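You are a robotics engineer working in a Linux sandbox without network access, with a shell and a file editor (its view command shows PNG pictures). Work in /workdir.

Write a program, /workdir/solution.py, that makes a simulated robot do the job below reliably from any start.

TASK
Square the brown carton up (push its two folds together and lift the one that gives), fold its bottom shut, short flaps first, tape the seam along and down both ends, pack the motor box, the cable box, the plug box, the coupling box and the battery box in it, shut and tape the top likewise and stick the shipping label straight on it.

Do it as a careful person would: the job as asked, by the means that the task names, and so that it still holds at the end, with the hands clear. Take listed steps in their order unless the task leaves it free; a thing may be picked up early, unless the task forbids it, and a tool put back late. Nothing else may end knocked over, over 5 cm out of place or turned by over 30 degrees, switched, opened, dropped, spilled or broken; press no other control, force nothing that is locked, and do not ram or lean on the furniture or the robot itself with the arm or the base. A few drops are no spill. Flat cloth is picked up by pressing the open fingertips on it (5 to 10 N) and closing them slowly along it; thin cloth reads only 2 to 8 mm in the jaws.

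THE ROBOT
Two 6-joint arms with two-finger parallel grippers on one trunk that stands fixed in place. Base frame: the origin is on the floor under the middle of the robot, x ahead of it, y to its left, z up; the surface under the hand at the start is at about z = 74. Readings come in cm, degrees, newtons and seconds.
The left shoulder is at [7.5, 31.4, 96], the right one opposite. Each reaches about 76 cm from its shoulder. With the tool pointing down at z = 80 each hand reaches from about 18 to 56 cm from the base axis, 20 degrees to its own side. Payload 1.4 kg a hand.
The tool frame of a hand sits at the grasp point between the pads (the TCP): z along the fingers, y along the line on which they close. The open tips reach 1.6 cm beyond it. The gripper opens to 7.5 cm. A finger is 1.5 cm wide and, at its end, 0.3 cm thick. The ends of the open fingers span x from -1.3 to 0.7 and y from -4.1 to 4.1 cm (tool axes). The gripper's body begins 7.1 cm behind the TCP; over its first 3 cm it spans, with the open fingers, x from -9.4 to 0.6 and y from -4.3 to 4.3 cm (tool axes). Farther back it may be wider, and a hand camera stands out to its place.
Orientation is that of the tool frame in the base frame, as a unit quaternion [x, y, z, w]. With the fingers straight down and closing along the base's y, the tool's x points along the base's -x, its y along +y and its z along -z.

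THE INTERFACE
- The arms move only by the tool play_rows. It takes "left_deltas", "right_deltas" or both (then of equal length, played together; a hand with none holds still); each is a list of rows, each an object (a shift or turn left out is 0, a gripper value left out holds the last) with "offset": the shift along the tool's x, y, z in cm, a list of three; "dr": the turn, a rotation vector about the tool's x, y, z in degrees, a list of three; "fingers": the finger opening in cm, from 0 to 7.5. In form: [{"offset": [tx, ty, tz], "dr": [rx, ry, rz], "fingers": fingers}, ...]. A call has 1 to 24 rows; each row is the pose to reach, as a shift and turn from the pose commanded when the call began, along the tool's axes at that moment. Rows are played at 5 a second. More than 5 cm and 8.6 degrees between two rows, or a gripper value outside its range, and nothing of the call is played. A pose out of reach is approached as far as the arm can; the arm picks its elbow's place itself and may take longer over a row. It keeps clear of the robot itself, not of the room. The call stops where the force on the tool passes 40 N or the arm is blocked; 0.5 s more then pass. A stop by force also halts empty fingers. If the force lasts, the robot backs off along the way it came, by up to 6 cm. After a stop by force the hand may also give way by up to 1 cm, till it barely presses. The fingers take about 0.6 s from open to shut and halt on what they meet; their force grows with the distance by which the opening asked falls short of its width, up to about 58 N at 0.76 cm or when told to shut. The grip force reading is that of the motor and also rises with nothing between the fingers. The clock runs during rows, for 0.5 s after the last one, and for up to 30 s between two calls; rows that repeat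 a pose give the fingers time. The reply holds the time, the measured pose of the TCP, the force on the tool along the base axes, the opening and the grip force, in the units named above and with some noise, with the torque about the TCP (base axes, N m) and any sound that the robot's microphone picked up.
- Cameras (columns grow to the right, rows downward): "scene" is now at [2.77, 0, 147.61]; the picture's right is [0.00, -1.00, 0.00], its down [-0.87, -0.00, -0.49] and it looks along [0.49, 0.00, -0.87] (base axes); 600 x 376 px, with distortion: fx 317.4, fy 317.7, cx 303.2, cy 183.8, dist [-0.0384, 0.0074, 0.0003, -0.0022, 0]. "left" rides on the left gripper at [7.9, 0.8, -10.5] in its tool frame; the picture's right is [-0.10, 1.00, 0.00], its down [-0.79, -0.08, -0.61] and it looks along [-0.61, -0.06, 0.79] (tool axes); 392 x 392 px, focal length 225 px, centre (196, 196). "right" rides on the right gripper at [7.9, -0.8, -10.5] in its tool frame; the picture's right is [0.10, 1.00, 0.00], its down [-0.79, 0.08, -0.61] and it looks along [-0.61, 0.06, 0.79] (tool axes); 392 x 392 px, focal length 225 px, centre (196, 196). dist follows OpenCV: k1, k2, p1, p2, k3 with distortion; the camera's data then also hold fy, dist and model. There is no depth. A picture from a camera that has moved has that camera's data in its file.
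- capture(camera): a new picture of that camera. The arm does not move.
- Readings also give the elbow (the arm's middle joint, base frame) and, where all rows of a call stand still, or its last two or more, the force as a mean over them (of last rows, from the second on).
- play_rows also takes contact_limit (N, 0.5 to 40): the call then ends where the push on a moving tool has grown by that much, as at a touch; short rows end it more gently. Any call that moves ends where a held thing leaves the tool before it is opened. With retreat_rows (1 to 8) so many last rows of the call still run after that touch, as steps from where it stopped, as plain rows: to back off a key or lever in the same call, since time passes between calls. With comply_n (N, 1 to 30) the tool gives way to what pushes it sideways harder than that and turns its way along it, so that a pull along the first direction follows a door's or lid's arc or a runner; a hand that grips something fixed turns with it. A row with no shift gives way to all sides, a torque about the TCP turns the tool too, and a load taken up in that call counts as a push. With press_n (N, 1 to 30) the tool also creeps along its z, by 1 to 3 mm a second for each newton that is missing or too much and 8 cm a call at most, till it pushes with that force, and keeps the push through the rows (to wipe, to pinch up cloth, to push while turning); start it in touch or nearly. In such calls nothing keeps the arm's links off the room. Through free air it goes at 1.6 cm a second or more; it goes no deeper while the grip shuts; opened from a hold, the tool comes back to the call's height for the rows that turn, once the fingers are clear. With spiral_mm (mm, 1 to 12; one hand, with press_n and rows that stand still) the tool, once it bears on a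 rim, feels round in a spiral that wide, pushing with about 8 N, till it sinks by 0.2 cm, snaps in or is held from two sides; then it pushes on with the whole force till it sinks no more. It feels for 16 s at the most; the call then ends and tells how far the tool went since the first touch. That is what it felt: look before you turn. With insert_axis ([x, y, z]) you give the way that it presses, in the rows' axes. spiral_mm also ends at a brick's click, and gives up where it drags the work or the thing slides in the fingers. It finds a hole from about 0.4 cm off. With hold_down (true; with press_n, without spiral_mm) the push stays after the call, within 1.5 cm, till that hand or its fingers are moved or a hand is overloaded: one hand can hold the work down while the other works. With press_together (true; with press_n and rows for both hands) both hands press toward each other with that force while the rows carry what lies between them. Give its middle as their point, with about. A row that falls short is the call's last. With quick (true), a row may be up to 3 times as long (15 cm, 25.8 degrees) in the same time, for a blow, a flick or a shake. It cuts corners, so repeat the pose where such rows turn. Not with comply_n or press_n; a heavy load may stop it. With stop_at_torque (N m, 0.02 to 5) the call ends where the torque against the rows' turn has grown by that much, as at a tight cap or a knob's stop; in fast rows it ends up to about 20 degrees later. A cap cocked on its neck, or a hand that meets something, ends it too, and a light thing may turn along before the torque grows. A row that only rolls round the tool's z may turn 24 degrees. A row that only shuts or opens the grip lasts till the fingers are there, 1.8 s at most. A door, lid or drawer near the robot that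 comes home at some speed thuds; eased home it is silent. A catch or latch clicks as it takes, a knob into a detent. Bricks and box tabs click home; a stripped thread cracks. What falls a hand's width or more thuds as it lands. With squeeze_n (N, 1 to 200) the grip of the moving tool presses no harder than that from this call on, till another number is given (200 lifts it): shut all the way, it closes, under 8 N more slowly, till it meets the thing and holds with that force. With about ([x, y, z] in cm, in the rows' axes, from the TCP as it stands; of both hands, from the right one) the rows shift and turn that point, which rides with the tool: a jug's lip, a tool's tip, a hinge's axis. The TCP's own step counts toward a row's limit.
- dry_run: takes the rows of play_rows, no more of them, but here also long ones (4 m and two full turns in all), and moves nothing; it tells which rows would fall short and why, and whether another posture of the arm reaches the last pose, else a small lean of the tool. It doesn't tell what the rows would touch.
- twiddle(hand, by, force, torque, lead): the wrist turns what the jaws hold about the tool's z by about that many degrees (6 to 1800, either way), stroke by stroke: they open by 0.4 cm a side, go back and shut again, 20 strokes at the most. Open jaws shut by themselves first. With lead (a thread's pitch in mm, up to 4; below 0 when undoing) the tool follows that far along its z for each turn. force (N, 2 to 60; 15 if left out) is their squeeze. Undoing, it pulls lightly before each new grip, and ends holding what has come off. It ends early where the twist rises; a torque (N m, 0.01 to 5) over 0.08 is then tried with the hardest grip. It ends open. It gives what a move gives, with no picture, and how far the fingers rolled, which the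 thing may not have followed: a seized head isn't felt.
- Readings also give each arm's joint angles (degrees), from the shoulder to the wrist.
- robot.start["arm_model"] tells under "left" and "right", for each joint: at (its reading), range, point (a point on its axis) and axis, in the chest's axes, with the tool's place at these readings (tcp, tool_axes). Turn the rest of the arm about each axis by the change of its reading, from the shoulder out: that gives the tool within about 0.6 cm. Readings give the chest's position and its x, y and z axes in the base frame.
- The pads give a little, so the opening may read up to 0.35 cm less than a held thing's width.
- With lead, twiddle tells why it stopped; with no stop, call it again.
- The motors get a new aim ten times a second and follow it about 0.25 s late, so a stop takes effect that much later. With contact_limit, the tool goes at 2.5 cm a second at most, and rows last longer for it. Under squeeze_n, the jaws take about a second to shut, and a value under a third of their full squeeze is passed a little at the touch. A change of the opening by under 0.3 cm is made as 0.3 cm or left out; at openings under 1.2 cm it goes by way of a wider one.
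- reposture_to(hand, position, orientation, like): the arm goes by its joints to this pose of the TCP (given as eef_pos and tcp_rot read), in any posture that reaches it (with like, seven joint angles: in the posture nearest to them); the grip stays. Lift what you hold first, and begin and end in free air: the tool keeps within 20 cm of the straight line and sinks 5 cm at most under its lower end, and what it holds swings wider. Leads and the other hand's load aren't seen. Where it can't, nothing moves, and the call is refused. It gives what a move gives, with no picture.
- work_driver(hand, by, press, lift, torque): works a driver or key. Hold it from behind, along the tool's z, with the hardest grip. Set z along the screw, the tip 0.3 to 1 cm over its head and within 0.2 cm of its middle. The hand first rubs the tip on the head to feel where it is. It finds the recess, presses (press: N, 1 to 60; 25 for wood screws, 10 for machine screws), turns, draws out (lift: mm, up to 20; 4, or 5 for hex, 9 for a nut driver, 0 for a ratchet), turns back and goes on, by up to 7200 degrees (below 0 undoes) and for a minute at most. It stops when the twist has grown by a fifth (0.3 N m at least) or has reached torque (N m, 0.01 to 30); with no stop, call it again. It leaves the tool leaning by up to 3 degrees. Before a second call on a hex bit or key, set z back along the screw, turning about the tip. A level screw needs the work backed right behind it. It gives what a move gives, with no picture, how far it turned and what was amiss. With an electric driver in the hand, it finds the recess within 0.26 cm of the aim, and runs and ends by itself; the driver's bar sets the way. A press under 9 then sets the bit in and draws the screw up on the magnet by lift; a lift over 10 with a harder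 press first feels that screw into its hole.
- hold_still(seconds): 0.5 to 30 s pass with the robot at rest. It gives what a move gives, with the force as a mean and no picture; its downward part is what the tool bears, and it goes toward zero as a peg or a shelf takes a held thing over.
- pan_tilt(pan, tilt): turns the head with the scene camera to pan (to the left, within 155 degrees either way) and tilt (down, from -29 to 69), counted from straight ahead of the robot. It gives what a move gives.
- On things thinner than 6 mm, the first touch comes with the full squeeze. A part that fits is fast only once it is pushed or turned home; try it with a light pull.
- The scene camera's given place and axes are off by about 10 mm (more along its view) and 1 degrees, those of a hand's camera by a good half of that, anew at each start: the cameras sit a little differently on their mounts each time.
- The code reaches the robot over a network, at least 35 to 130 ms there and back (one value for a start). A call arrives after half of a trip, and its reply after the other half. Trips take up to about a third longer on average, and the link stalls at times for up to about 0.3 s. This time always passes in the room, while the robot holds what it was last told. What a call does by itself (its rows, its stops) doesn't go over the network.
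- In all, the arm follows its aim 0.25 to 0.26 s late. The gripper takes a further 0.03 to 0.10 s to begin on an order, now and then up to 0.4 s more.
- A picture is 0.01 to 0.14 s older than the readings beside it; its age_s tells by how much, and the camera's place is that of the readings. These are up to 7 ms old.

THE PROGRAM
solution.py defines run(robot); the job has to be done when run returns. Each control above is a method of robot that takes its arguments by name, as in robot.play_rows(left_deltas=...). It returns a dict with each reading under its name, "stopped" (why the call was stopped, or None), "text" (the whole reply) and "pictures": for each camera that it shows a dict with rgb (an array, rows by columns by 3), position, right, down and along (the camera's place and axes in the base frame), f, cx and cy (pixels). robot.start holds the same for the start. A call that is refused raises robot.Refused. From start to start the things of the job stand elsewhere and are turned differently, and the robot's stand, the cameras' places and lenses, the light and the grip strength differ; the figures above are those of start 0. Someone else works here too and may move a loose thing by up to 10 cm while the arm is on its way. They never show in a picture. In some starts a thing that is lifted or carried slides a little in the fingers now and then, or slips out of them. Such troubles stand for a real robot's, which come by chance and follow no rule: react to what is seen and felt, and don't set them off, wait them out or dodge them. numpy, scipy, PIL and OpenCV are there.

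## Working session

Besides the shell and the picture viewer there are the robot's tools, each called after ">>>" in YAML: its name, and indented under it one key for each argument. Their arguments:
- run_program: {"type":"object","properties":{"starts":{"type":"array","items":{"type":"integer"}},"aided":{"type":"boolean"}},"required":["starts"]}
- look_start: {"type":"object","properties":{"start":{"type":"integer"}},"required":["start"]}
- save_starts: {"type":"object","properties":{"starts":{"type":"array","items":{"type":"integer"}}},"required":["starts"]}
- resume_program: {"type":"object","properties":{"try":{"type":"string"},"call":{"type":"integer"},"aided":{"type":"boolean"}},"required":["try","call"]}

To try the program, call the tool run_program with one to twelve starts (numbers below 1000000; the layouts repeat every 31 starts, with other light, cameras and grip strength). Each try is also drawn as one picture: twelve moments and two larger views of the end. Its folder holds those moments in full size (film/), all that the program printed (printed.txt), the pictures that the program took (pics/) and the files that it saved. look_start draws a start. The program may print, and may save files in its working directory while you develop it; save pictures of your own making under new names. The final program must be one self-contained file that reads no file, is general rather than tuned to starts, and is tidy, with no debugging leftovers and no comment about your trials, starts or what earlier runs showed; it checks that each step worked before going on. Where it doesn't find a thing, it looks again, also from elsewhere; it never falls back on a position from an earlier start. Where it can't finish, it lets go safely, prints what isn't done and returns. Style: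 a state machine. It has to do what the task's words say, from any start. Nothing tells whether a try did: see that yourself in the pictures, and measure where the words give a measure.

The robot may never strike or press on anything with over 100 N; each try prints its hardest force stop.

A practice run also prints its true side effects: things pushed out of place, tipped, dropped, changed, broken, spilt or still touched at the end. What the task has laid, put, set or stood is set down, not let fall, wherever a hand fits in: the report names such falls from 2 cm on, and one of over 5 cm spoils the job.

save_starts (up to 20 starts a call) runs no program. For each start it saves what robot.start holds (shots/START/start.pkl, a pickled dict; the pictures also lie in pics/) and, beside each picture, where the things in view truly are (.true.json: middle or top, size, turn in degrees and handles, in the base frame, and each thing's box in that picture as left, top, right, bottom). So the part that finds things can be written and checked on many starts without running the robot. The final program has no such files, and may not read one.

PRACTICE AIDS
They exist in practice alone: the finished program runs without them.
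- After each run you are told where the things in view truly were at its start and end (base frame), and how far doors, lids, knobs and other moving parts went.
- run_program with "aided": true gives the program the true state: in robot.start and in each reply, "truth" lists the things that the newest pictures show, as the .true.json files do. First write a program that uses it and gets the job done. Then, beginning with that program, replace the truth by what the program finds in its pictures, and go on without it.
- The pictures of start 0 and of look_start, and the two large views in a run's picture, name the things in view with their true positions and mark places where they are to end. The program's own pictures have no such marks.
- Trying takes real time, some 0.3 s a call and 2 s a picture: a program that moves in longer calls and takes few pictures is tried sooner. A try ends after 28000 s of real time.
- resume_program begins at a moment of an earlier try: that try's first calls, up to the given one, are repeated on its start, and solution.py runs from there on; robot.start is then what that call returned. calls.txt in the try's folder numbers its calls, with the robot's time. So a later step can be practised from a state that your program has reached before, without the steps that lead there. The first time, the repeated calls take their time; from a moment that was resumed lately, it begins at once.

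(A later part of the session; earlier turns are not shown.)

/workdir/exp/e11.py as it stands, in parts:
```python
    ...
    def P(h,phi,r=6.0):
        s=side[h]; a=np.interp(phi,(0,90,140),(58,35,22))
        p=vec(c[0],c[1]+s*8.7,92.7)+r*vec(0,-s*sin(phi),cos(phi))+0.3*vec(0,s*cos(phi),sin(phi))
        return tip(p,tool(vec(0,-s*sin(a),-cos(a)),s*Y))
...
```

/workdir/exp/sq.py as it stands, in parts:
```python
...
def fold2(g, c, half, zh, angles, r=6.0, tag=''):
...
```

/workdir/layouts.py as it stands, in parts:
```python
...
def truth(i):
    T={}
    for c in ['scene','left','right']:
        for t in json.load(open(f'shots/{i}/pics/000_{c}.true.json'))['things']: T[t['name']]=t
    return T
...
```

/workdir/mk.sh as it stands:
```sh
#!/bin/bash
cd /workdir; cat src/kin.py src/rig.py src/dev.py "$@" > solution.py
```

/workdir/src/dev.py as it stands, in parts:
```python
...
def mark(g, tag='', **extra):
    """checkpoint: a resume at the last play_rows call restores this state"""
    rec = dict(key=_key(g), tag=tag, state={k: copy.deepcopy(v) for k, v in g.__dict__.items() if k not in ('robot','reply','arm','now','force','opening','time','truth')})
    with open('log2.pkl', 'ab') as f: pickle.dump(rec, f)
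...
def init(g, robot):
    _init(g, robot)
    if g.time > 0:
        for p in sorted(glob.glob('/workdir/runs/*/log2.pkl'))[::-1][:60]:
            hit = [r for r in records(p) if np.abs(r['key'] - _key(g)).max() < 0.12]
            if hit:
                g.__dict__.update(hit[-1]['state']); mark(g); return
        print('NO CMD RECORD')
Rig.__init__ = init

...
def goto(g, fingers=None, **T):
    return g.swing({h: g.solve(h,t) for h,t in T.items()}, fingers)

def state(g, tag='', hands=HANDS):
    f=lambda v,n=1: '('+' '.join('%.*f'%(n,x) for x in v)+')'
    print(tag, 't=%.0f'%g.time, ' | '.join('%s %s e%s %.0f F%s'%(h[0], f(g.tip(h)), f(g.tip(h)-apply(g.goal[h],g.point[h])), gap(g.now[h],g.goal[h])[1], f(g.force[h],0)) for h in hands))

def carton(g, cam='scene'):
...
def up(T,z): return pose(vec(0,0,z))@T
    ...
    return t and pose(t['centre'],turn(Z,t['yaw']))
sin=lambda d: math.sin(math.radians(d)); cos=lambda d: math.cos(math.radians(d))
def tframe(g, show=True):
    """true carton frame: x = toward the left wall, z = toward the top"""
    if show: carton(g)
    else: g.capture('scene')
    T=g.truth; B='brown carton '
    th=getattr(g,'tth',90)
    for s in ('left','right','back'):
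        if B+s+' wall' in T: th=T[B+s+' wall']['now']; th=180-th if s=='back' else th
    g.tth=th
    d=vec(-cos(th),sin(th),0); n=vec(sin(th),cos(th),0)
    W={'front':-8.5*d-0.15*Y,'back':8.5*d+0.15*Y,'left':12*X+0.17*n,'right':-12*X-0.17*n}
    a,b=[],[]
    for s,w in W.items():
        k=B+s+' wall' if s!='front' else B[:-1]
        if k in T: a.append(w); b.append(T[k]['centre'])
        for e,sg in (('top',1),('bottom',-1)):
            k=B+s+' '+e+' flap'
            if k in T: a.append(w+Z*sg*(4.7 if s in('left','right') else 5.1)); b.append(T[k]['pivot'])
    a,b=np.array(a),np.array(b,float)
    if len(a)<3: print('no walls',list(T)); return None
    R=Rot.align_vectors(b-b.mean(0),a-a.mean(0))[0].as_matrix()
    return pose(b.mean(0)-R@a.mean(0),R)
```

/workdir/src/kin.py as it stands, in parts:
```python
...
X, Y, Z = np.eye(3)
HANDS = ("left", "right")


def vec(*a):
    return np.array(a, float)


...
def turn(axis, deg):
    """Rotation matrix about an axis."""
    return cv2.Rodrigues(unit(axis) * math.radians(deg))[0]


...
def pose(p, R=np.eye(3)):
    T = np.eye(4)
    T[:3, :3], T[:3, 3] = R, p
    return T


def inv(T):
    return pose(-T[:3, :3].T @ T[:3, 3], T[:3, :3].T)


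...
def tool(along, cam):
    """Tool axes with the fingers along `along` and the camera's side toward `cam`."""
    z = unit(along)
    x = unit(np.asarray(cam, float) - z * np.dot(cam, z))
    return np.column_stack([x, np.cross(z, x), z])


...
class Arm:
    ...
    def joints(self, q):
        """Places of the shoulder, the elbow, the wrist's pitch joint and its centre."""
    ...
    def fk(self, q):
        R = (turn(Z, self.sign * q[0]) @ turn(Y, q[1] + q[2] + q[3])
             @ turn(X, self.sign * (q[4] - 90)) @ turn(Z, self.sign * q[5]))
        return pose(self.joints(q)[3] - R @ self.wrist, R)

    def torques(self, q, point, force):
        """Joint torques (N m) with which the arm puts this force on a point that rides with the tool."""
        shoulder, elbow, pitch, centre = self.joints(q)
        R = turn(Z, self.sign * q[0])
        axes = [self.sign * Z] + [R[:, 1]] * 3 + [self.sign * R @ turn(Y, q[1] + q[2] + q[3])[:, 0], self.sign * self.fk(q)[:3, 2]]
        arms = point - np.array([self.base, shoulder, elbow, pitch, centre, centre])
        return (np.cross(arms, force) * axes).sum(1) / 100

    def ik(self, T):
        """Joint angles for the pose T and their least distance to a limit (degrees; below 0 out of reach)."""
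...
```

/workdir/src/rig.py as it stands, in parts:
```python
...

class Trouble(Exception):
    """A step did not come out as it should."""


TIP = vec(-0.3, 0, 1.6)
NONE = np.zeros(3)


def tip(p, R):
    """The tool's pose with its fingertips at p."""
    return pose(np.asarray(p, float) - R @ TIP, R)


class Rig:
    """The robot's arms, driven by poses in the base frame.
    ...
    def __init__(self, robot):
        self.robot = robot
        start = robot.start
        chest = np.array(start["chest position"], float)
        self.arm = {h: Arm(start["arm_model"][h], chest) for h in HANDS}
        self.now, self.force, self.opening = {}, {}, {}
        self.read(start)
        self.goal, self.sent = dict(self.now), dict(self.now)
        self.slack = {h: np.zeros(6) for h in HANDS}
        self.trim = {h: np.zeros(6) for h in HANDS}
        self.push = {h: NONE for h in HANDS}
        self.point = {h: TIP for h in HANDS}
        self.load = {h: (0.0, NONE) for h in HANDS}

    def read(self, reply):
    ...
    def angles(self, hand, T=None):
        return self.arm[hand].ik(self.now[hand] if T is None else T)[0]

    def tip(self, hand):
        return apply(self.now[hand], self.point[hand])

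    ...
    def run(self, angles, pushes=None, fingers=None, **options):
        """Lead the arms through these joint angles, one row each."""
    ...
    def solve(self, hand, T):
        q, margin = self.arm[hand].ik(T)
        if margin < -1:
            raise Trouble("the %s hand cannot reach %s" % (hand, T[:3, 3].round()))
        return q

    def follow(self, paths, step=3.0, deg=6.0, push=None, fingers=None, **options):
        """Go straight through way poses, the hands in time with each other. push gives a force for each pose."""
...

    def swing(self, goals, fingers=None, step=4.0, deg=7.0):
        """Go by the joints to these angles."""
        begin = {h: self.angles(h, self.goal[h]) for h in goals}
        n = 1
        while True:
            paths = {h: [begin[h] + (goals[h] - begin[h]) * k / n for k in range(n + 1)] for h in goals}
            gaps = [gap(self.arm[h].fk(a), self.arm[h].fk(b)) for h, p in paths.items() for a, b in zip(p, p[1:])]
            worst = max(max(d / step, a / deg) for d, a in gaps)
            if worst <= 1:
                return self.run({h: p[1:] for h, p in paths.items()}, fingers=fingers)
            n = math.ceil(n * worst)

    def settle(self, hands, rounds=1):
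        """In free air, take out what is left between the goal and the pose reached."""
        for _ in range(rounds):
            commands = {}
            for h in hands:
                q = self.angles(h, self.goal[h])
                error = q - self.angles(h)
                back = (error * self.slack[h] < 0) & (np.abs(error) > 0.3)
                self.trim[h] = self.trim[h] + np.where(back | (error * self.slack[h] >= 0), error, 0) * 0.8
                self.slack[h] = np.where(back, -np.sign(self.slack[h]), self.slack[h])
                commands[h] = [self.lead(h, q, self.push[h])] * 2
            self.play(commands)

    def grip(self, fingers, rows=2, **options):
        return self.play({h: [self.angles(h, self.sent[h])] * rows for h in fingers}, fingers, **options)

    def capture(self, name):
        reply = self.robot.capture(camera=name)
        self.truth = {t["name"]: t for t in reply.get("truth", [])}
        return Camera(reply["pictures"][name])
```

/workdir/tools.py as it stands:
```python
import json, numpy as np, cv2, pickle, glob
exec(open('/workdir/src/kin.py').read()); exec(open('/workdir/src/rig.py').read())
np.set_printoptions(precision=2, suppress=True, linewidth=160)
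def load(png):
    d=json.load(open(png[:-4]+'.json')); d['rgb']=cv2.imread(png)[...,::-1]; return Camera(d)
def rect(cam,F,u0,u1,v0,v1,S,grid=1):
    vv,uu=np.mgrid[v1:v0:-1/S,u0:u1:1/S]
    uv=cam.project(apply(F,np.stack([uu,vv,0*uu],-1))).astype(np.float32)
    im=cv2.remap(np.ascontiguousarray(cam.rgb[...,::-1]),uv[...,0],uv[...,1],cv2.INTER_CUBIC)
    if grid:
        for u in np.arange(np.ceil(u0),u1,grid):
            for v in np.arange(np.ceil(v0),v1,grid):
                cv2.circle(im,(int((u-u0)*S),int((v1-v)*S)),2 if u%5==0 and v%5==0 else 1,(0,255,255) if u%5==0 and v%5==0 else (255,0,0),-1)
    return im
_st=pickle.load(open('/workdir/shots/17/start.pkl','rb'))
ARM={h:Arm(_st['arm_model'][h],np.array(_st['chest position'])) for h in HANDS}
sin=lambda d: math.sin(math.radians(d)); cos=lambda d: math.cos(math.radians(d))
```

```bash
cd /workdir && python3 - <<'E'
s=open('src/kin.py').read()
s=s.replace('''    def torques(self, q, point, force):''','''    def frames(self, Q):
        """For many sets of angles at once: the joints' places, the TCP and the tool's axes."""
        yaw = np.radians(self.sign * Q[:, 0])
        out = np.column_stack([np.cos(yaw), np.sin(yaw), 0 * yaw])
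        pitch = np.radians(np.cumsum(Q[:, 1:4], 1) + (0, self.bend, 0))[..., None]
        links = (np.sin(pitch) * out[:, None] + np.cos(pitch) * Z) * vec(self.upper, self.fore, self.neck)[:, None]
        points = self.base + np.cumsum(np.concatenate([out[:, None] * self.offset, links], 1), 1)
        R = (Rot.from_euler("ZYX", np.column_stack([yaw, pitch[:, 2, 0], np.radians(self.sign * (Q[:, 4] - 90))]))
             * Rot.from_rotvec(np.radians(self.sign * Q[:, 5:]) * Z)).as_matrix()
        return points, points[:, 3] - R @ self.wrist, R

    def torques(self, q, point, force):''')
open('src/kin.py','w').write(s)
E
cat > src/plan.py <<'E'


def block(T, size):
    return T, np.asarray(size, float) / 2


def hand_balls(opening):
    """Balls (x, y, z, radius; tool axes) that cover the fingers, the gripper's body and the camera."""
    w = opening / 2
    fingers = [(-0.3, w + 0.1, 1.1, 0.55), (-0.6, w + 0.3, -0.2, 0.9), (-1.5, w + 0.4, -2.2, 1.4), (-3.0, w + 0.2, -4.9, 2.2),
               (-1.7, 2.0, -9.1, 2.7), (-7.1, 2.0, -9.1, 2.7)]
    return np.array([(x, s * y, z, r) for x, y, z, r in fingers for s in (1, -1)]
                    + [(-4.4, 0, -12.5, 3.8), (-4.4, 0, -16.6, 4.3), (3.2, 0, -11.8, 2.6), (7.9, 0, -10.8, 2.9)])


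class Room:
    """What the arms must keep clear of, as blocks, and ways around it."""
    LINKS = [(0, 0.45, 4.5), (0, 0.7, 4.5), (0, 0.95, 5.5), (1, 0.2, 6.0), (1, 0.45, 5.0), (1, 0.7, 4.5), (1, 1.0, 4.5), (2, 0.5, 4.3)]
    WEIGHT = vec(1, 1, 0.8, 0.45, 0.4, 0.25)
    MARGIN = 4.0

    def __init__(self, arms):
        self.arm = arms
        self.things = {"table": [block(pose((60, 0, TABLE - 10)), (200, 240, 20))],
                       "trunk": [block(pose((-2, 0, 77)), (40, 96, 22)), block(pose((-2, 0, 120)), (14, 14, 70))]}
        self.held = {h: np.zeros((0, 4)) for h in HANDS}
        self.random = np.random.default_rng(0)

    def balls(self, hand, Q, opening):
        points, tcp, R = self.arm[hand].frames(np.atleast_2d(Q))
        own = np.vstack([hand_balls(opening), self.held[hand]])
        links = np.stack([points[:, i] * (1 - t) + points[:, i + 1] * t for i, t, _ in self.LINKS], 1)
        return (np.concatenate([tcp[:, None] + np.einsum("nij,sj->nsi", R, own[:, :3]), links], 1),
                np.concatenate([own[:, 3], [r for _, _, r in self.LINKS]]))

    def gauge(self, hand, opening, other=None, skip=()):
        """A function that gives, for many sets of angles, the gap from each ball to each thing.

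        other holds the balls of the other arm."""
        blocks = [b for name, parts in self.things.items() if name not in skip for b in parts]
        back = np.array([inv(T) for T, _ in blocks])
        half = np.array([size for _, size in blocks])

        def gaps(Q):
            centres, radii = self.balls(hand, Q, opening)
            d = np.abs(np.einsum("bij,nsj->nsbi", back[:, :3, :3], centres) + back[:, :3, 3]) - half
            d = np.linalg.norm(np.maximum(d, 0), axis=-1) + np.minimum(d.max(-1), 0)
            if other is not None:
                apart = np.linalg.norm(centres[:, :, None] - other[0][:, None], axis=-1) - other[1]
                d = np.concatenate([d, apart.min(-1, keepdims=True)], -1)
            return d - radii[:, None]
        return gaps

    def line(self, a, b, step=2.0):
        return np.linspace(a, b, 2 + int(np.abs((b - a) * self.WEIGHT).sum() / step))

    def way(self, hand, begin, end, gaps):
        """Corners of a clear way between two sets of angles; only near its ends may it be as close as they are."""
        arm = self.arm[hand]
        ends = np.array([begin, end])
        near = gaps(ends)
        for margin in (self.MARGIN, 2.5, 1.2):
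            def clear(a, b):
                Q = self.line(a, b)
                far = np.abs((Q[:, None] - ends) * self.WEIGHT).sum(-1)[..., None, None]
                return (gaps(Q) >= np.minimum((near - 0.4 + 0.05 * far).min(1), margin)).all()
            path = [begin, end] if clear(begin, end) else self.search(arm, begin, end, clear)
            if path:
                return self.shorten(path, clear)
        raise Trouble("no clear way for the %s arm" % hand)

    def search(self, arm, begin, end, clear):
        """Grow a tree of clear steps from either end till they meet."""
        trees = [[[begin]], [[end]]]
        low, high = np.maximum(arm.lo + 6, (-90, -50, 20, -90, 20, -120)), np.minimum(arm.hi - 6, (90, 70, 160, 90, 160, 120))

        def nearest(tree, q):
            return tree[int(np.argmin(np.abs((np.array([p[-1] for p in tree]) - q) * self.WEIGHT).sum(1)))]
        for i in range(1500):
            own, other = trees[i % 2], trees[1 - i % 2]
            if i % 4 < 2:
                aim = self.random.uniform(low, high)
            else:
                aim = np.clip(own[self.random.integers(len(own))][-1] + self.random.normal(0, 8, 6) / self.WEIGHT, arm.lo + 3, arm.hi - 3)
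            branch = nearest(own, aim)
            q = branch[-1] + (aim - branch[-1]) * min(1, 35 / np.abs((aim - branch[-1]) * self.WEIGHT).sum())
            if clear(branch[-1], q):
                own.append(branch + [q])
                rest = nearest(other, q)
                if clear(q, rest[-1]):
                    path = own[-1] + rest[::-1]
                    return path[::-1] if i % 2 else path
        return None

    def shorten(self, path, clear):
        for _ in range(60 if len(path) > 2 else 0):
            s, t = np.sort(self.random.uniform(-0.3, len(path) - 0.7, 2).clip(0, len(path) - 1 - 1e-9))
            a, b = (path[int(u)] + (path[int(u) + 1] - path[int(u)]) * (u % 1) for u in (s, t))
            if int(s) != int(t) and clear(a, b):
                path = path[:int(s) + 1] + [a, b] + path[int(t) + 1:]
        return path
E
python3 - <<'E'
s=open('/workdir/src/kin.py').read()
s=s.replace('HANDS = ("left", "right")\n','HANDS = ("left", "right")\nOTHER = {"left": "right", "right": "left"}\nSIDE = {"left": 1, "right": -1}\nTABLE = 74.0\n')
s=s.replace('''def vec(*a):''','''class Trouble(Exception):
    """A step did not come out as it should."""


def sin(deg):
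    return np.sin(np.radians(deg))


def cos(deg):
    return np.cos(np.radians(deg))


def vec(*a):''')
open('/workdir/src/kin.py','w').write(s)
s=open('/workdir/src/rig.py').read()
s=s.replace('''class Trouble(Exception):
    """A step did not come out as it should."""


''','')
s=s.replace('''        self.now, self.force, self.opening = {}, {}, {}
''','''        self.room = Room(self.arm)
        self.now, self.force, self.opening = {}, {}, {}
''')
old=s[s.index('    def swing(self'):s.index('    def settle(self')]
new='''    def gauge(self, hand, opening=None, skip=(), alone=False):
        other = OTHER[hand]
        balls = None if alone else self.room.balls(other, self.angles(other, self.goal[other]), self.opening[other])
        return self.room.gauge(hand, self.opening[hand] if opening is None else opening, balls, skip)

    def travel(self, goals, fingers=None):
        """Bring the hands to these poses or joint angles by clear ways, together where they keep apart."""
        goals = {h: g if g.ndim == 1 else self.solve(h, g) for h, g in goals.items()}
        rows = {}
        for h, q in goals.items():
            gaps = self.gauge(h, max(self.opening[h], (fingers or {}).get(h, 0)), alone=len(goals) == 2)
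            rows[h] = self.pace(h, self.room.way(h, self.angles(h, self.goal[h]), q, gaps))
        if len(rows) == 2:
            n = max(len(r) for r in rows.values())
            rows = {h: np.vstack([r] + [r[-1]] * (n - len(r))) for h, r in rows.items()}
            apart = self.room.gauge("left", 7.5, self.room.balls("right", rows["right"], 7.5))(rows["left"])[..., -1].min(1)
            if apart.min() < min(4, apart[0] - 0.5, apart[-1] - 0.5):
                ahead = self.room.balls("right", goals["right"], 7.5)
                wait = self.room.gauge("left", 7.5, ahead)(rows["left"][0])[..., -1].min() < 4
                return all([self.travel({h: goals[h]}, fingers) for h in (HANDS if wait else HANDS[::-1])])
        return self.run(rows, fingers=fingers)

    def pace(self, hand, corners):
        """Rows along a way that start and stop gently."""
        Q = np.vstack([corners[0]] + [self.room.line(a, b, 1.0)[1:] for a, b in zip(corners, corners[1:])])
        _, tcp, R = self.arm[hand].frames(Q)
        turned = np.degrees(Rot.from_matrix(R[:-1].transpose(0, 2, 1) @ R[1:]).magnitude())
        along = np.append(0, np.cumsum(np.maximum(np.linalg.norm(np.diff(tcp, axis=0), axis=1) / 3.8, turned / 6.5) + 1e-6))
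        n = math.ceil(along[-1]) + 2
        speed = np.minimum(np.minimum(np.arange(n) + 1, n - np.arange(n)) / 3, 1)
        return np.column_stack([np.interp(np.cumsum(speed) / speed.sum() * along[-1], along, q) for q in Q.T])

'''
s=s.replace(old,new)
open('/workdir/src/rig.py','w').write(s)
s=open('/workdir/src/dev.py').read()
s=s.replace("sin=lambda d: math.sin(math.radians(d)); cos=lambda d: math.cos(math.radians(d))\n","")
s=s.replace("    return g.swing({h: g.solve(h,t) for h,t in T.items()}, fingers)","    return g.travel(T, fingers)")
s=s.replace("if k not in ('robot','reply','arm','now','force','opening','time','truth')})","if k not in ('robot','reply','arm','now','force','opening','time','truth','room')}, room=copy.deepcopy((g.room.things,g.room.held)))")
s=s.replace("g.__dict__.update(hit[-1]['state']); mark(g); return","g.__dict__.update(hit[-1]['state'])\n                if 'room' in hit[-1]: g.room.things,g.room.held=hit[-1]['room']\n                mark(g); return")
s+='''
PARK=vec(-50,0,110,60,90,0)
FLAPS={'left':(12*X,X,4.7,16.2),'right':(-12*X,-X,4.7,16.2),'front':(-8.7*Y,-Y,5.1,24),'back':(8.7*Y,Y,5.1,24)}
def carton_blocks(F, ang):
    B=[block(F,(24.4,17.8,10.2))]
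    for s,(p,n,h,w) in FLAPS.items():
        for e,sg in (('top',1),('bottom',-1)):
            a=ang.get((s,e),0); d=sg*Z*cos(a)-n*sin(a); t=np.cross(Z,n)
            B.append(block(F@pose(p+sg*h*Z+4.25*d,np.column_stack([d,t,np.cross(d,t)])),(8.5,w,0.4)))
    return B
def world(g, show=True):
    F=tframe(g,show); T=g.truth
    ang=g.__dict__.setdefault('tang',{})
    for s in FLAPS:
        for e in ('top','bottom'):
            if 'brown carton %s %s flap'%(s,e) in T: ang[s,e]=T['brown carton %s %s flap'%(s,e)]['now']
    if F is not None: g.room.things['carton']=carton_blocks(F,ang)
    for n,t in T.items():
        if n.endswith('box') or n in('red tape gun','carton leaflet'):
            if n!=getattr(g,'holding',''): g.room.things[n]=[block(pose(t['centre'],turn(Z,t['yaw'])),t['size'])]
        if n=='shipping label': g.room.things.setdefault('feeder',[block(pose(vec(*t['centre'][:2],77.7),turn(Z,t['yaw'])),(11,15,7.6))])
    return F
'''
open('/workdir/src/dev.py','w').write(s)
s=open('/workdir/tools.py').read()
s=s.replace("exec(open('/workdir/src/rig.py').read())","exec(open('/workdir/src/plan.py').read()); exec(open('/workdir/src/rig.py').read())").replace("sin=lambda d: math.sin(math.radians(d)); cos=lambda d: math.cos(math.radians(d))","")
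open('/workdir/tools.py','w').write(s)
E
sed -i 's#src/kin.py src/rig.py#src/kin.py src/plan.py src/rig.py#' mk.sh
cat > /tmp/a.py <<'E'
exec(open('tools.py').read()); exec(open('src/dev.py').read())
import time
for h in HANDS:
    Q=np.random.uniform(-50,80,(3,6)); P,t,R=ARM[h].frames(Q)
    print(np.abs(ARM[h].fk(Q[1])-pose(t[1],R[1])).max(), np.abs(P[1]-ARM[h].joints(Q[1])).max())
room=Room(ARM); F=pose((44,0,87.6),turn(Y,180)); room.things['c']=carton_blocks(F,{('left','bottom'):84,('right','bottom'):84})
c=F[:3,3]; T=pose(c,turn(Z,90))@pose(vec(-8.7,9,10.5),tool(vec(0,-cos(38),-sin(38)),-Z))@pose((0,0,-7))
q=ARM['left'].ik(T)[0]
for k in range(3):
    t=time.time(); gaps=room.gauge('left',4,room.balls('right',PARK,0)); p=room.way('left',q,PARK,gaps); print(time.time()-t,len(p),gaps(q).min(), sum(np.abs((b-a)*room.WEIGHT).sum() for a,b in zip(p,p[1:])), np.abs((q-PARK)*room.WEIGHT).sum())
print(np.array(p))
for i in (0,5):
    d=json.load(open(f'shots/{i+3}/pics/000_scene.true.json'))
    print([t for t in d['things'] if t['name'] in('carton leaflet','label feeder','red tape gun')])
E
python3 /tmp/a.py
```

```text
7.16227077646181e-12 7.105427357601002e-15
2.2382096176443156e-11 0.0
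0.3262345790863037 7 1.9691294545329663 232.18429995457439 210.9205689707915
0.44617366790771484 11 1.9691294545329663 215.3870746052908 210.9205689707915
0.4361586570739746 11 1.9691294545329663 253.5311483003469 210.9205689707915
[[ 71.33  24.63  72.45  60.65 138.29  61.24]
 [ 71.33  24.63  72.45  60.65 138.29  61.24]
 [ 70.95  24.19  72.33  59.7  138.4   62.09]
 [ 52.34  12.13  80.15  36.02 126.72  58.61]
 [ 48.23  10.14  82.88  32.44 122.88  54.48]
 [ 32.76   2.72  93.26  19.13 108.32  38.63]
 [ 32.75   2.71  93.26  19.12 108.31  38.62]
 [-22.08   4.3  105.37  47.42  98.05  14.61]
 [-44.58   4.95 110.33  59.03  93.85   4.78]
 [-46.62   3.75 110.41  59.64  92.77   3.29]
 [-50.     0.   110.    60.    90.     0.  ]]
[]
[]
```

```bash
cd /workdir && tail -12 runs/029_start48/calls.txt
cat > exp/e12.py <<'E'
def run(robot):
    g = Rig(robot)
    F=world(g); g.travel({'left':PARK}); F=world(g); c=F[:3,3]; print(c)
    def P(h,phi,r=6.0):
        s=SIDE[h]; a=np.interp(phi,(0,90,140),(58,35,22))
        p=vec(c[0],c[1]+s*8.7,92.7)+r*vec(0,-s*sin(phi),cos(phi))+0.3*vec(0,s*cos(phi),sin(phi))
        return tip(p,tool(vec(0,-s*sin(a),-cos(a)),s*Y))
    goto(g,{h:0 for h in HANDS},**{h:pose(SIDE[h]*4*Y)@P(h,0) for h in HANDS})
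    last=-10
    for a in (20,45,70,90,105):
        g.follow({h:[P(h,b) for b in np.linspace(last,a,4)[1:]] for h in HANDS},step=1); last=a; state(g,a); carton(g)
    g.follow({h:[P(h,105)] for h in HANDS},push={h:-8*Z for h in HANDS}); robot.hold_still(seconds=3); state(g,'press'); carton(g)
    g.follow({h:[P(h,b) for b in (90,60,30,0,-10)] for h in HANDS},step=1,push={h:NONE for h in HANDS}); carton(g)
E
./mk.sh exp/sq.py exp/e12.py
```

```text
53 74.0 s play_rows
54 76.4 s play_rows
55 76.4 s capture
56 78.8 s play_rows
57 78.9 s capture
58 81.3 s play_rows
59 81.3 s capture
60 82.9 s play_rows
61 84.1 s play_rows
62 84.2 s capture
63 89.4 s play_rows
64 89.4 s capture
```

>>> resume_program:
  try: "runs/029_start48"
  call: 61
  aided: true

```text
start 48: the program crashed; ended at 91 s after 4 calls; force stops 0; side effects: none; picture: runs/030_start48/film.png
truly, at the start (base frame, cm): brown carton middle [39.0, 8.5, 74.2], turned -90.0 degrees; motor box middle [26.4, 36.3, 76.1], turned -177.0 degrees; brown carton inside top [34.5, 8.5, 82.8], turned -90.0 degrees; cable box middle [61.4, 12.4, 75.8], turned 146.0 degrees; plug box middle [38.8, 33.5, 75.6], turned -85.0 degrees; coupling box middle [60.5, 40.1, 76.0], turned -95.0 degrees; battery box middle [65.4, 28.4, 75.3], turned -27.0 degrees; shipping label middle [64.5, -33.0, 81.5], turned -90.0 degrees; brown carton back bottom flap middle [29.6, -8.5, 75.2], turned to 0.0 degrees (shut 90.0, open 0.0); brown carton front bottom flap middle [29.6, 8.5, 74.2], turned to 0.0 degrees (shut 90.0, open 0.0); brown carton left bottom flap middle [30.0, 12.0, 74.9], turned to 0.0 degrees (shut 90.0, open 0.0); brown carton back wall middle [39.0, -8.5, 75.2], turned to 178.0 degrees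 (shut 90.0, open 0.0); brown carton left wall middle [39.0, 12.0, 74.9], turned to 2.0 degrees (shut 90.0, open 0.0); brown carton left top flap middle [48.0, 12.0, 74.9], turned to 0.0 degrees (shut 90.0, open 0.0); brown carton back top flap middle [48.4, -8.5, 75.2], turned to 0.0 degrees (shut 90.0, open 0.0); brown carton front top flap middle [48.4, 8.5, 74.2], turned to 0.0 degrees (shut 90.0, open 0.0)
truly, at the end (base frame, cm): brown carton middle [43.7, -9.1, 87.6], turned -1.0 degrees; motor box middle [26.4, 36.3, 76.1], turned -177.0 degrees; brown carton inside top [43.8, -0.4, 92.1], turned -1.0 degrees; cable box middle [61.4, 12.4, 75.8], turned 146.0 degrees; plug box middle [38.8, 33.5, 75.6], turned -85.0 degrees; coupling box middle [60.5, 40.1, 76.0], turned -95.0 degrees; battery box middle [65.4, 28.4, 75.3], turned -27.0 degrees; shipping label middle [64.5, -33.0, 81.5], turned -90.0 degrees; red tape gun middle [40.4, -35.6, 76.9], turned 10.0 degrees
truly, parts that move: brown carton back bottom flap turns from 90 (shut) to 0 (open) degrees: 0 at the start, -1.5 to 0 on the way, -1.3 at the end; brown carton front bottom flap turns from 90 (shut) to 0 (open) degrees: 0 at the start, -1.6 to 0 on the way, -1.5 at the end; brown carton left bottom flap turns from 90 (shut) to 0 (open) degrees: 0 at the start, 0 to 84.3 on the way, 84.1 at the end; brown carton back wall turns from 90 (shut) to 0 (open) degrees: 178 at the start, 92.1 to 178 on the way, 92.3 at the end; brown carton left wall turns from 90 (shut) to 0 (open) degrees: 2 at the start, 2 to 87.9 on the way, 87.7 at the end; brown carton left top flap turns from 90 (shut) to 0 (open) degrees: 0 at the start, 0 to 0 on the way, -0 at the end; brown carton back top flap turns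 from 90 (shut) to 0 (open) degrees: 0 at the start, 0 to 1.1 on the way, 1.1 at the end; brown carton front top flap turns from 90 (shut) to 0 (open) degrees: 0 at the start, -0.1 to 0 on the way, -0.1 at the end
     front [43.7, -9.1, 87.6] yaw -1.0 tilt 90; in [43.8, -0.4, 92.1] -1.0; bw=92 lw=88 rw=88 bbf=-1 fbf=-2 lbf=84 rbf=82 btf=1 ltf=-0
     front [43.7, -9.1, 87.6] yaw -1.0 tilt 90; in [43.8, -0.4, 92.1] -1.0; 
no walls ['brown carton', 'motor box', 'brown carton inside', 'cable box', 'plug box', 'coupling box', 'battery box', 'shipping label', 'red tape gun']
Traceback (most recent call last):
  File "solution.py", line 637, in run
    F=world(g); g.travel({'left':PARK}); F=world(g); c=F[:3,3]; print(c)
                                                       ~^^^^^^
TypeError: 'NoneType' object is not subscriptable
```

```bash
cd /workdir && python3 - <<'E'
s=open('/workdir/src/dev.py').read()
s=s.replace("""    if len(a)<3: print('no walls',list(T)); return None
""","""    if len(a)<3:
        if B+'inside' not in T or B[:-1] not in T: print('no walls'); return getattr(g,'tF',None)
        c=vec(*T[B+'inside']['top'])-4.5*Z; z=Z*np.sign(g.tF[2,2]) if hasattr(g,'tF') else -Z
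        y=turn(Z,T[B[:-1]]['yaw'])@Y; y*=np.sign(y@(c-T[B[:-1]]['centre']))
        return pose(c,np.column_stack([np.cross(y,z),y,z]))
""").replace("""    return pose(b.mean(0)-R@a.mean(0),R)""","""    g.tF=pose(b.mean(0)-R@a.mean(0),R)
    return g.tF""")
open('/workdir/src/dev.py','w').write(s)
E
./mk.sh exp/sq.py exp/e12.py; cat runs/030_start48/calls.txt | tail -5
```

```text
61 84.1 s play_rows
62 84.2 s capture
63 90.0 s play_rows
64 91.0 s play_rows
65 91.1 s capture
```

>>> resume_program:
  try: "runs/029_start48"
  call: 61
  aided: true

```text
start 48: the program ran to its end; ended at 113 s after 21 calls; force stops 0; side effects: none; picture: runs/031_start48/film.png
truly, at the start (base frame, cm): brown carton middle [39.0, 8.5, 74.2], turned -90.0 degrees; motor box middle [26.4, 36.3, 76.1], turned -177.0 degrees; brown carton inside top [34.5, 8.5, 82.8], turned -90.0 degrees; cable box middle [61.4, 12.4, 75.8], turned 146.0 degrees; plug box middle [38.8, 33.5, 75.6], turned -85.0 degrees; coupling box middle [60.5, 40.1, 76.0], turned -95.0 degrees; battery box middle [65.4, 28.4, 75.3], turned -27.0 degrees; shipping label middle [64.5, -33.0, 81.5], turned -90.0 degrees; brown carton back bottom flap middle [29.6, -8.5, 75.2], turned to 0.0 degrees (shut 90.0, open 0.0); brown carton front bottom flap middle [29.6, 8.5, 74.2], turned to 0.0 degrees (shut 90.0, open 0.0); brown carton left bottom flap middle [30.0, 12.0, 74.9], turned to 0.0 degrees (shut 90.0, open 0.0); brown carton back wall middle [39.0, -8.5, 75.2], turned to 178.0 degrees (shut 90.0, open 0.0); brown carton left wall middle [39.0, 12.0, 74.9], turned to 2.0 degrees (shut 90.0, open 0.0); brown carton left top flap middle [48.0, 12.0, 74.9], turned to 0.0 degrees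 (shut 90.0, open 0.0); brown carton back top flap middle [48.4, -8.5, 75.2], turned to 0.0 degrees (shut 90.0, open 0.0); brown carton front top flap middle [48.4, 8.5, 74.2], turned to 0.0 degrees (shut 90.0, open 0.0)
truly, at the end (base frame, cm): brown carton middle [44.1, -9.1, 87.6], turned -1.0 degrees; motor box middle [26.4, 36.3, 76.1], turned -177.0 degrees; brown carton inside top [44.3, -0.4, 92.1], turned -1.0 degrees; cable box middle [61.4, 12.4, 75.8], turned 146.0 degrees; plug box middle [38.8, 33.5, 75.6], turned -85.0 degrees; coupling box middle [60.5, 40.1, 76.0], turned -95.0 degrees; battery box middle [65.4, 28.4, 75.3], turned -27.0 degrees; shipping label middle [64.5, -33.0, 81.5], turned -90.0 degrees; brown carton back bottom flap middle [44.5, 7.5, 97.0], turned to 10.6 degrees (shut 90.0, open 0.0); brown carton front bottom flap middle [44.1, -8.3, 97.0], turned to 10.8 degrees (shut 90.0, open 0.0); brown carton back wall middle [44.5, 8.3, 87.6], turned to 90.1 degrees (shut 90.0, open 0.0); brown carton left bottom flap middle [36.5, -0.2, 92.8], turned to 84.2 degrees (shut 90.0, open 0.0); brown carton right bottom flap middle [52.2, -0.6, 92.9], turned to 82.5 degrees (shut 90.0, open 0.0); brown carton left wall middle [32.2, -0.1, 87.6], turned to 89.9 degrees (shut 90.0, open 0.0); brown carton right wall middle [56.5, -0.7, 87.6], turned to 89.9 degrees (shut 90.0, open 0.0); brown carton back top flap middle [44.5, 8.2, 78.3], turned to 1.5 degrees (shut 90.0, open 0.0)
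truly, parts that move: brown carton back bottom flap turns from 90 (shut) to 0 (open) degrees: 0 at the start, -1.3 to 24 on the way, 10.6 at the end; brown carton front bottom flap turns from 90 (shut) to 0 (open) degrees: 0 at the start, -1.5 to 24.1 on the way, 10.8 at the end; brown carton left bottom flap turns from 90 (shut) to 0 (open) degrees: 0 at the start, 0 to 84.4 on the way, 84.2 at the end; brown carton back wall turns from 90 (shut) to 0 (open) degrees: 178 at the start, 90 to 178 on the way, 90.1 at the end; brown carton left wall turns from 90 (shut) to 0 (open) degrees: 2 at the start, 2 to 90 on the way, 89.9 at the end; brown carton left top flap turns from 90 (shut) to 0 (open) degrees: 0 at the start, 0 to 0 on the way, -0 at the end; brown carton back top flap turns from 90 (shut) to 0 (open) degrees: 0 at the start, 0 to 1.5 on the way, 1.5 at the end; brown carton front top flap turns from 90 (shut) to 0 (open) degrees: 0 at the start, -0.5 to 0 on the way, -0.5 at the end
     front [43.7, -9.1, 87.6] yaw -1.0 tilt 90; in [43.8, -0.4, 92.1] -1.0; bw=92 lw=88 rw=88 bbf=-1 fbf=-2 lbf=84 rbf=82 btf=1 ltf=-0
     front [43.7, -9.1, 87.6] yaw -1.0 tilt 90; in [43.8, -0.4, 92.1] -1.0; 
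[43.8 -0.4 87.6]
20 t=100 l (44.6 7.9 98.3) e(0.8 1.3 -0.1) 2 F(-8 5 -3) | r (44.2 -8.8 98.1) e(0.4 -1.5 -0.4) 3 F(-8 -6 -2)
     front [43.9, -9.1, 87.6] yaw -1.0 tilt 90; in [44.0, -0.5, 92.1] -1.0; bw=92 lw=88 rw=88 bbf=6 fbf=8 lbf=84 rbf=82 btf=1
45 t=101 l (45.1 7.3 96.9) e(1.3 3.0 -0.3) 6 F(-7 11 -2) | r (45.1 -7.7 97.3) e(1.3 -2.6 0.1) 5 F(-7 -10 -1)
     front [44.1, -9.1, 87.6] yaw -1.0 tilt 90; in [44.3, -0.4, 92.1] -1.0; bw=91 lw=89 rw=89 bbf=14 fbf=20 lbf=84 rbf=82 btf=1
70 t=102 l (44.8 7.9 94.5) e(1.0 5.1 -0.6) 10 F(-7 14 1) | r (45.8 -8.3 95.2) e(2.0 -4.8 0.2) 9 F(-8 -14 1)
     front [44.1, -9.1, 87.6] yaw -1.0 tilt 90; in [44.3, -0.4, 92.1] -1.0; bw=90 lw=90 rw=90 bbf=12 fbf=22 lbf=84 rbf=82 btf=1
90 t=103 l (45.0 7.8 94.0) e(1.2 5.5 1.0) 9 F(-7 16 5) | r (45.1 -9.3 93.1) e(1.3 -6.2 0.1) 11 F(-7 -18 3)
     front [44.1, -9.1, 87.6] yaw -1.0 tilt 90; in [44.3, -0.4, 92.1] -1.0; bw=90 lw=90 rw=90 bbf=18 fbf=18 lbf=84 rbf=83 ftf=-0
105 t=104 l (45.1 7.9 93.4) e(1.3 5.5 1.9) 9 F(-6 16 8) | r (45.2 -9.2 93.1) e(1.4 -6.0 1.6) 10 F(-6 -18 7)
     front [44.1, -9.1, 87.6] yaw -1.0 tilt 90; in [44.3, -0.4, 92.1] -1.0; bw=90 lw=90 rw=90 bbf=22 fbf=21 lbf=84 rbf=83 ftf=-0
press t=106 l (45.1 8.2 92.9) e(1.3 5.7 1.4) 10 F(-3 15 16) | r (45.1 -9.4 92.6) e(1.3 -6.2 1.2) 11 F(-4 -17 16)
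     front [44.1, -9.0, 87.6] yaw -1.0 tilt 90; in [44.3, -0.4, 92.1] -1.0; bw=90 lw=90 rw=90 bbf=24 fbf=24 lbf=84 rbf=84 rtf=-0
     front [44.1, -9.1, 87.6] yaw -1.0 tilt 90; in [44.3, -0.4, 92.1] -1.0; bw=90 lw=90 rw=90 bbf=11 fbf=11 lbf=84 rbf=82 btf=2
```

```bash
cd /workdir && cat > exp/e13.py <<'E'
def run(robot):
    g = Rig(robot)
    F=world(g); c=F[:3,3]
    P=fold2(g,c,11.8,92.3,(0,90,120,150,165))
    def ang():
        g.capture('scene'); return [g.truth.get('brown carton %s bottom flap'%s,{}).get('now') for s in ('left','right')]
    g.follow({h:[pose(SIDE[h]*4*Y)@g.goal[h]] for h in HANDS})
    goto(g,{h:0 for h in HANDS},**{h:pose(SIDE[h]*4*Y)@P(h,0) for h in HANDS})
    def cyc(al,ar,t):
        A={'left':al,'right':ar}
        g.follow({h:[P(h,b) for b in np.linspace(0,A[h],7)] for h in HANDS},step=1.5); 
        if t: robot.hold_still(seconds=t)
        a=ang()
        g.follow({h:[P(h,b) for b in np.linspace(A[h],10,7)] for h in HANDS},step=2.5); print(a,t,'->',ang())
    cyc(95,125,0); cyc(95,125,0); cyc(95,125,3); cyc(95,125,10); cyc(95,125,30); robot.hold_still(seconds=15); print(ang())
    cyc(135,150,3); cyc(160,170,3)
E
./mk.sh exp/sq.py exp/e13.py
```

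```text
(no output)
```

>>> resume_program:
  try: "runs/025_start48"
  call: 29
  aided: true

```text
start 48: the program ran to its end; ended at 154 s after 38 calls; force stops 0; side effects: none; picture: runs/032_start48/film.png
truly, at the start (base frame, cm): brown carton middle [39.0, 8.5, 74.2], turned -90.0 degrees; motor box middle [26.4, 36.3, 76.1], turned -177.0 degrees; brown carton inside top [34.5, 8.5, 82.8], turned -90.0 degrees; cable box middle [61.4, 12.4, 75.8], turned 146.0 degrees; plug box middle [38.8, 33.5, 75.6], turned -85.0 degrees; coupling box middle [60.5, 40.1, 76.0], turned -95.0 degrees; battery box middle [65.4, 28.4, 75.3], turned -27.0 degrees; shipping label middle [64.5, -33.0, 81.5], turned -90.0 degrees; brown carton back bottom flap middle [29.6, -8.5, 75.2], turned to 0.0 degrees (shut 90.0, open 0.0); brown carton front bottom flap middle [29.6, 8.5, 74.2], turned to 0.0 degrees (shut 90.0, open 0.0); brown carton left bottom flap middle [30.0, 12.0, 74.9], turned to 0.0 degrees (shut 90.0, open 0.0); brown carton back wall middle [39.0, -8.5, 75.2], turned to 178.0 degrees (shut 90.0, open 0.0); brown carton left wall middle [39.0, 12.0, 74.9], turned to 2.0 degrees (shut 90.0, open 0.0); brown carton left top flap middle [48.0, 12.0, 74.9], turned to 0.0 degrees (shut 90.0, open 0.0); brown carton back top flap middle [48.4, -8.5, 75.2], turned to 0.0 degrees (shut 90.0, open 0.0); brown carton front top flap middle [48.4, 8.5, 74.2], turned to 0.0 degrees (shut 90.0, open 0.0)
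truly, at the end (base frame, cm): brown carton middle [35.6, -1.5, 87.6], turned -89.0 degrees; motor box middle [26.4, 36.3, 76.1], turned -177.0 degrees; brown carton inside top [44.3, -1.4, 92.1], turned -89.0 degrees; cable box middle [61.4, 12.4, 75.8], turned 146.0 degrees; plug box middle [38.8, 33.5, 75.6], turned -85.0 degrees; coupling box middle [60.5, 40.1, 76.0], turned -95.0 degrees; battery box middle [65.4, 28.4, 75.3], turned -27.0 degrees; shipping label middle [64.5, -33.0, 81.5], turned -90.0 degrees; brown carton right bottom flap middle [44.4, -9.2, 92.6], turned to 86.3 degrees (shut 90.0, open 0.0); brown carton left bottom flap middle [44.2, 6.5, 92.6], turned to 86.7 degrees (shut 90.0, open 0.0); brown carton left wall middle [44.1, 10.9, 87.6], turned to 90.4 degrees (shut 90.0, open 0.0); brown carton right wall middle [44.5, -13.5, 87.6], turned to 90.4 degrees (shut 90.0, open 0.0); brown carton front bottom flap middle [35.6, -1.5, 97.0], turned to 0.1 degrees (shut 90.0, open 0.0); brown carton back bottom flap middle [53.1, -1.1, 97.0], turned to -1.3 degrees (shut 90.0, open 0.0); brown carton back wall middle [53.0, -1.1, 87.6], turned to 89.6 degrees (shut 90.0, open 0.0); brown carton left top flap middle [44.1, 10.9, 78.7], turned to -0.0 degrees (shut 90.0, open 0.0)
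truly, parts that move: brown carton back bottom flap turns from 90 (shut) to 0 (open) degrees: 0 at the start, -1.5 to 0 on the way, -1.3 at the end; brown carton front bottom flap turns from 90 (shut) to 0 (open) degrees: 0 at the start, 0 to 0.1 on the way, 0.1 at the end; brown carton left bottom flap turns from 90 (shut) to 0 (open) degrees: 0 at the start, 0 to 147.7 on the way, 86.7 at the end; brown carton back wall turns from 90 (shut) to 0 (open) degrees: 178 at the start, 89.1 to 178 on the way, 89.6 at the end; brown carton left wall turns from 90 (shut) to 0 (open) degrees: 2 at the start, 2 to 90.9 on the way, 90.4 at the end; brown carton left top flap turns from 90 (shut) to 0 (open) degrees: 0 at the start, 0 to 0 on the way, -0 at the end; brown carton back top flap turns from 90 (shut) to 0 (open) degrees: 0 at the start, 0 to 0 on the way, 0 at the end; brown carton front top flap turns from 90 (shut) to 0 (open) degrees: 0 at the start, 0 to 0 on the way, 0 at the end
     front [35.0, 0.0, 87.6] yaw -89.0 tilt 90; in [43.7, 0.1, 92.1] -89.0; bw=92 lw=88 rw=88 fbf=0 lbf=0 rbf=-0 ltf=0 rtf=-0
 [28, 33, 33, 34, 36, 27, 33, 33, 34, 36]
[81.1, 108.4] 0 -> [40.8, 56.7]
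[83.9, 111.8] 0 -> [43.9, 60.6]
[84.2, 114.0] 3 -> [48.4, 67.0]
[85.7, 114.8] 10 -> [50.5, 69.1]
[86.2, 112.7] 30 -> [50.8, 69.1]
[50.8, 69.1]
[123.8, 128.7] 3 -> [71.5, 76.4]
[147.7, 145.2] 3 -> [86.7, 86.3]
```

```bash
cd /workdir
cat >> exp/sq.py <<'E'
def crease(g, c, out, half, zh, top, leans, r=6.0, f=3.0, hold=5, extra=0):
    """both hands fold two opposite flaps; out: direction to the left hand's flap"""
    def P(h,phi):
        o=SIDE[h]*out; a=np.interp(phi,*leans)
        p=vec(c[0],c[1],zh)+o*half+r*(Z*cos(phi)-o*sin(phi))+0.25*(o*cos(phi)+Z*sin(phi))
        return tip(p,tool(-o*sin(a)-Z*cos(a),o))
    N=lambda h,phi: -(SIDE[h]*out*cos(phi)+Z*sin(phi))*f*min(1,phi/40+0.2)
    goto(g,{h:0 for h in HANDS},**{h:pose(SIDE[h]*4*out)@P(h,0) for h in HANDS})
    g.follow({h:[P(h,-3)] for h in HANDS},step=1.5)
    for lo,hi in ((0,top/2),(top/2,top)):
        A=np.linspace(lo,hi,6)
        g.follow({h:[P(h,b) for b in A] for h in HANDS},step=1,push={h:[N(h,b) for b in A] for h in HANDS}); state(g,hi); carton(g)
    if extra: g.follow({h:[P(h,top)] for h in HANDS},push={h:N(h,top)*(1+extra/f) for h in HANDS})
    g.robot.hold_still(seconds=hold); carton(g)
    g.follow({h:[P(h,b) for b in np.linspace(top,0,8)[1:]] for h in HANDS},step=2,push={h:NONE for h in HANDS})
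    g.follow({h:[pose(SIDE[h]*4*out+2*Z)@g.goal[h]] for h in HANDS})
def yaw(g,F,angle):
    c=F[:3,3]; h='left'
    Rz=lambda a: pose(c,turn(Z,a))@pose(-c)
    y=F[:3,0]*np.sign(F[1,0]); x=np.cross(y,Z)
    T=pose(c-8.7*x+9*y+10.5*Z,tool(-y*cos(38)-Z*sin(38),-Z))
    g.travel({'right':PARK,'left':pose(7*y)@T},{h:5})
    g.follow({h:[T]},step=1.5); g.grip({h:0},4)
    g.follow({h:[Rz(a)@up(T,0.4) for a in np.linspace(0,angle,10)]},step=1.5,deg=4)
    g.grip({h:4}); g.follow({h:[g.goal[h]@pose(vec(0,0,-7))]})
E
cat > exp/e14.py <<'E'
def run(robot):
    g = Rig(robot)
    F=world(g); c=F[:3,3]
    g.follow({h:[pose(SIDE[h]*4*Y)@g.goal[h]] for h in HANDS})
    crease(g,c,F[:3,0]*np.sign(F[1,0]),12.15,92.3,152,((0,90,150),(58,35,15)),r=5.5)
    F=world(g); yaw(g,F,89); F=world(g); c=F[:3,3]
    crease(g,c,F[:3,1]*np.sign(F[1,1]),8.7,92.7,92,((0,90),(58,35)),r=6.5,f=4,extra=4)
    F=world(g)
E
./mk.sh exp/sq.py exp/e14.py
```

```text
(no output)
```

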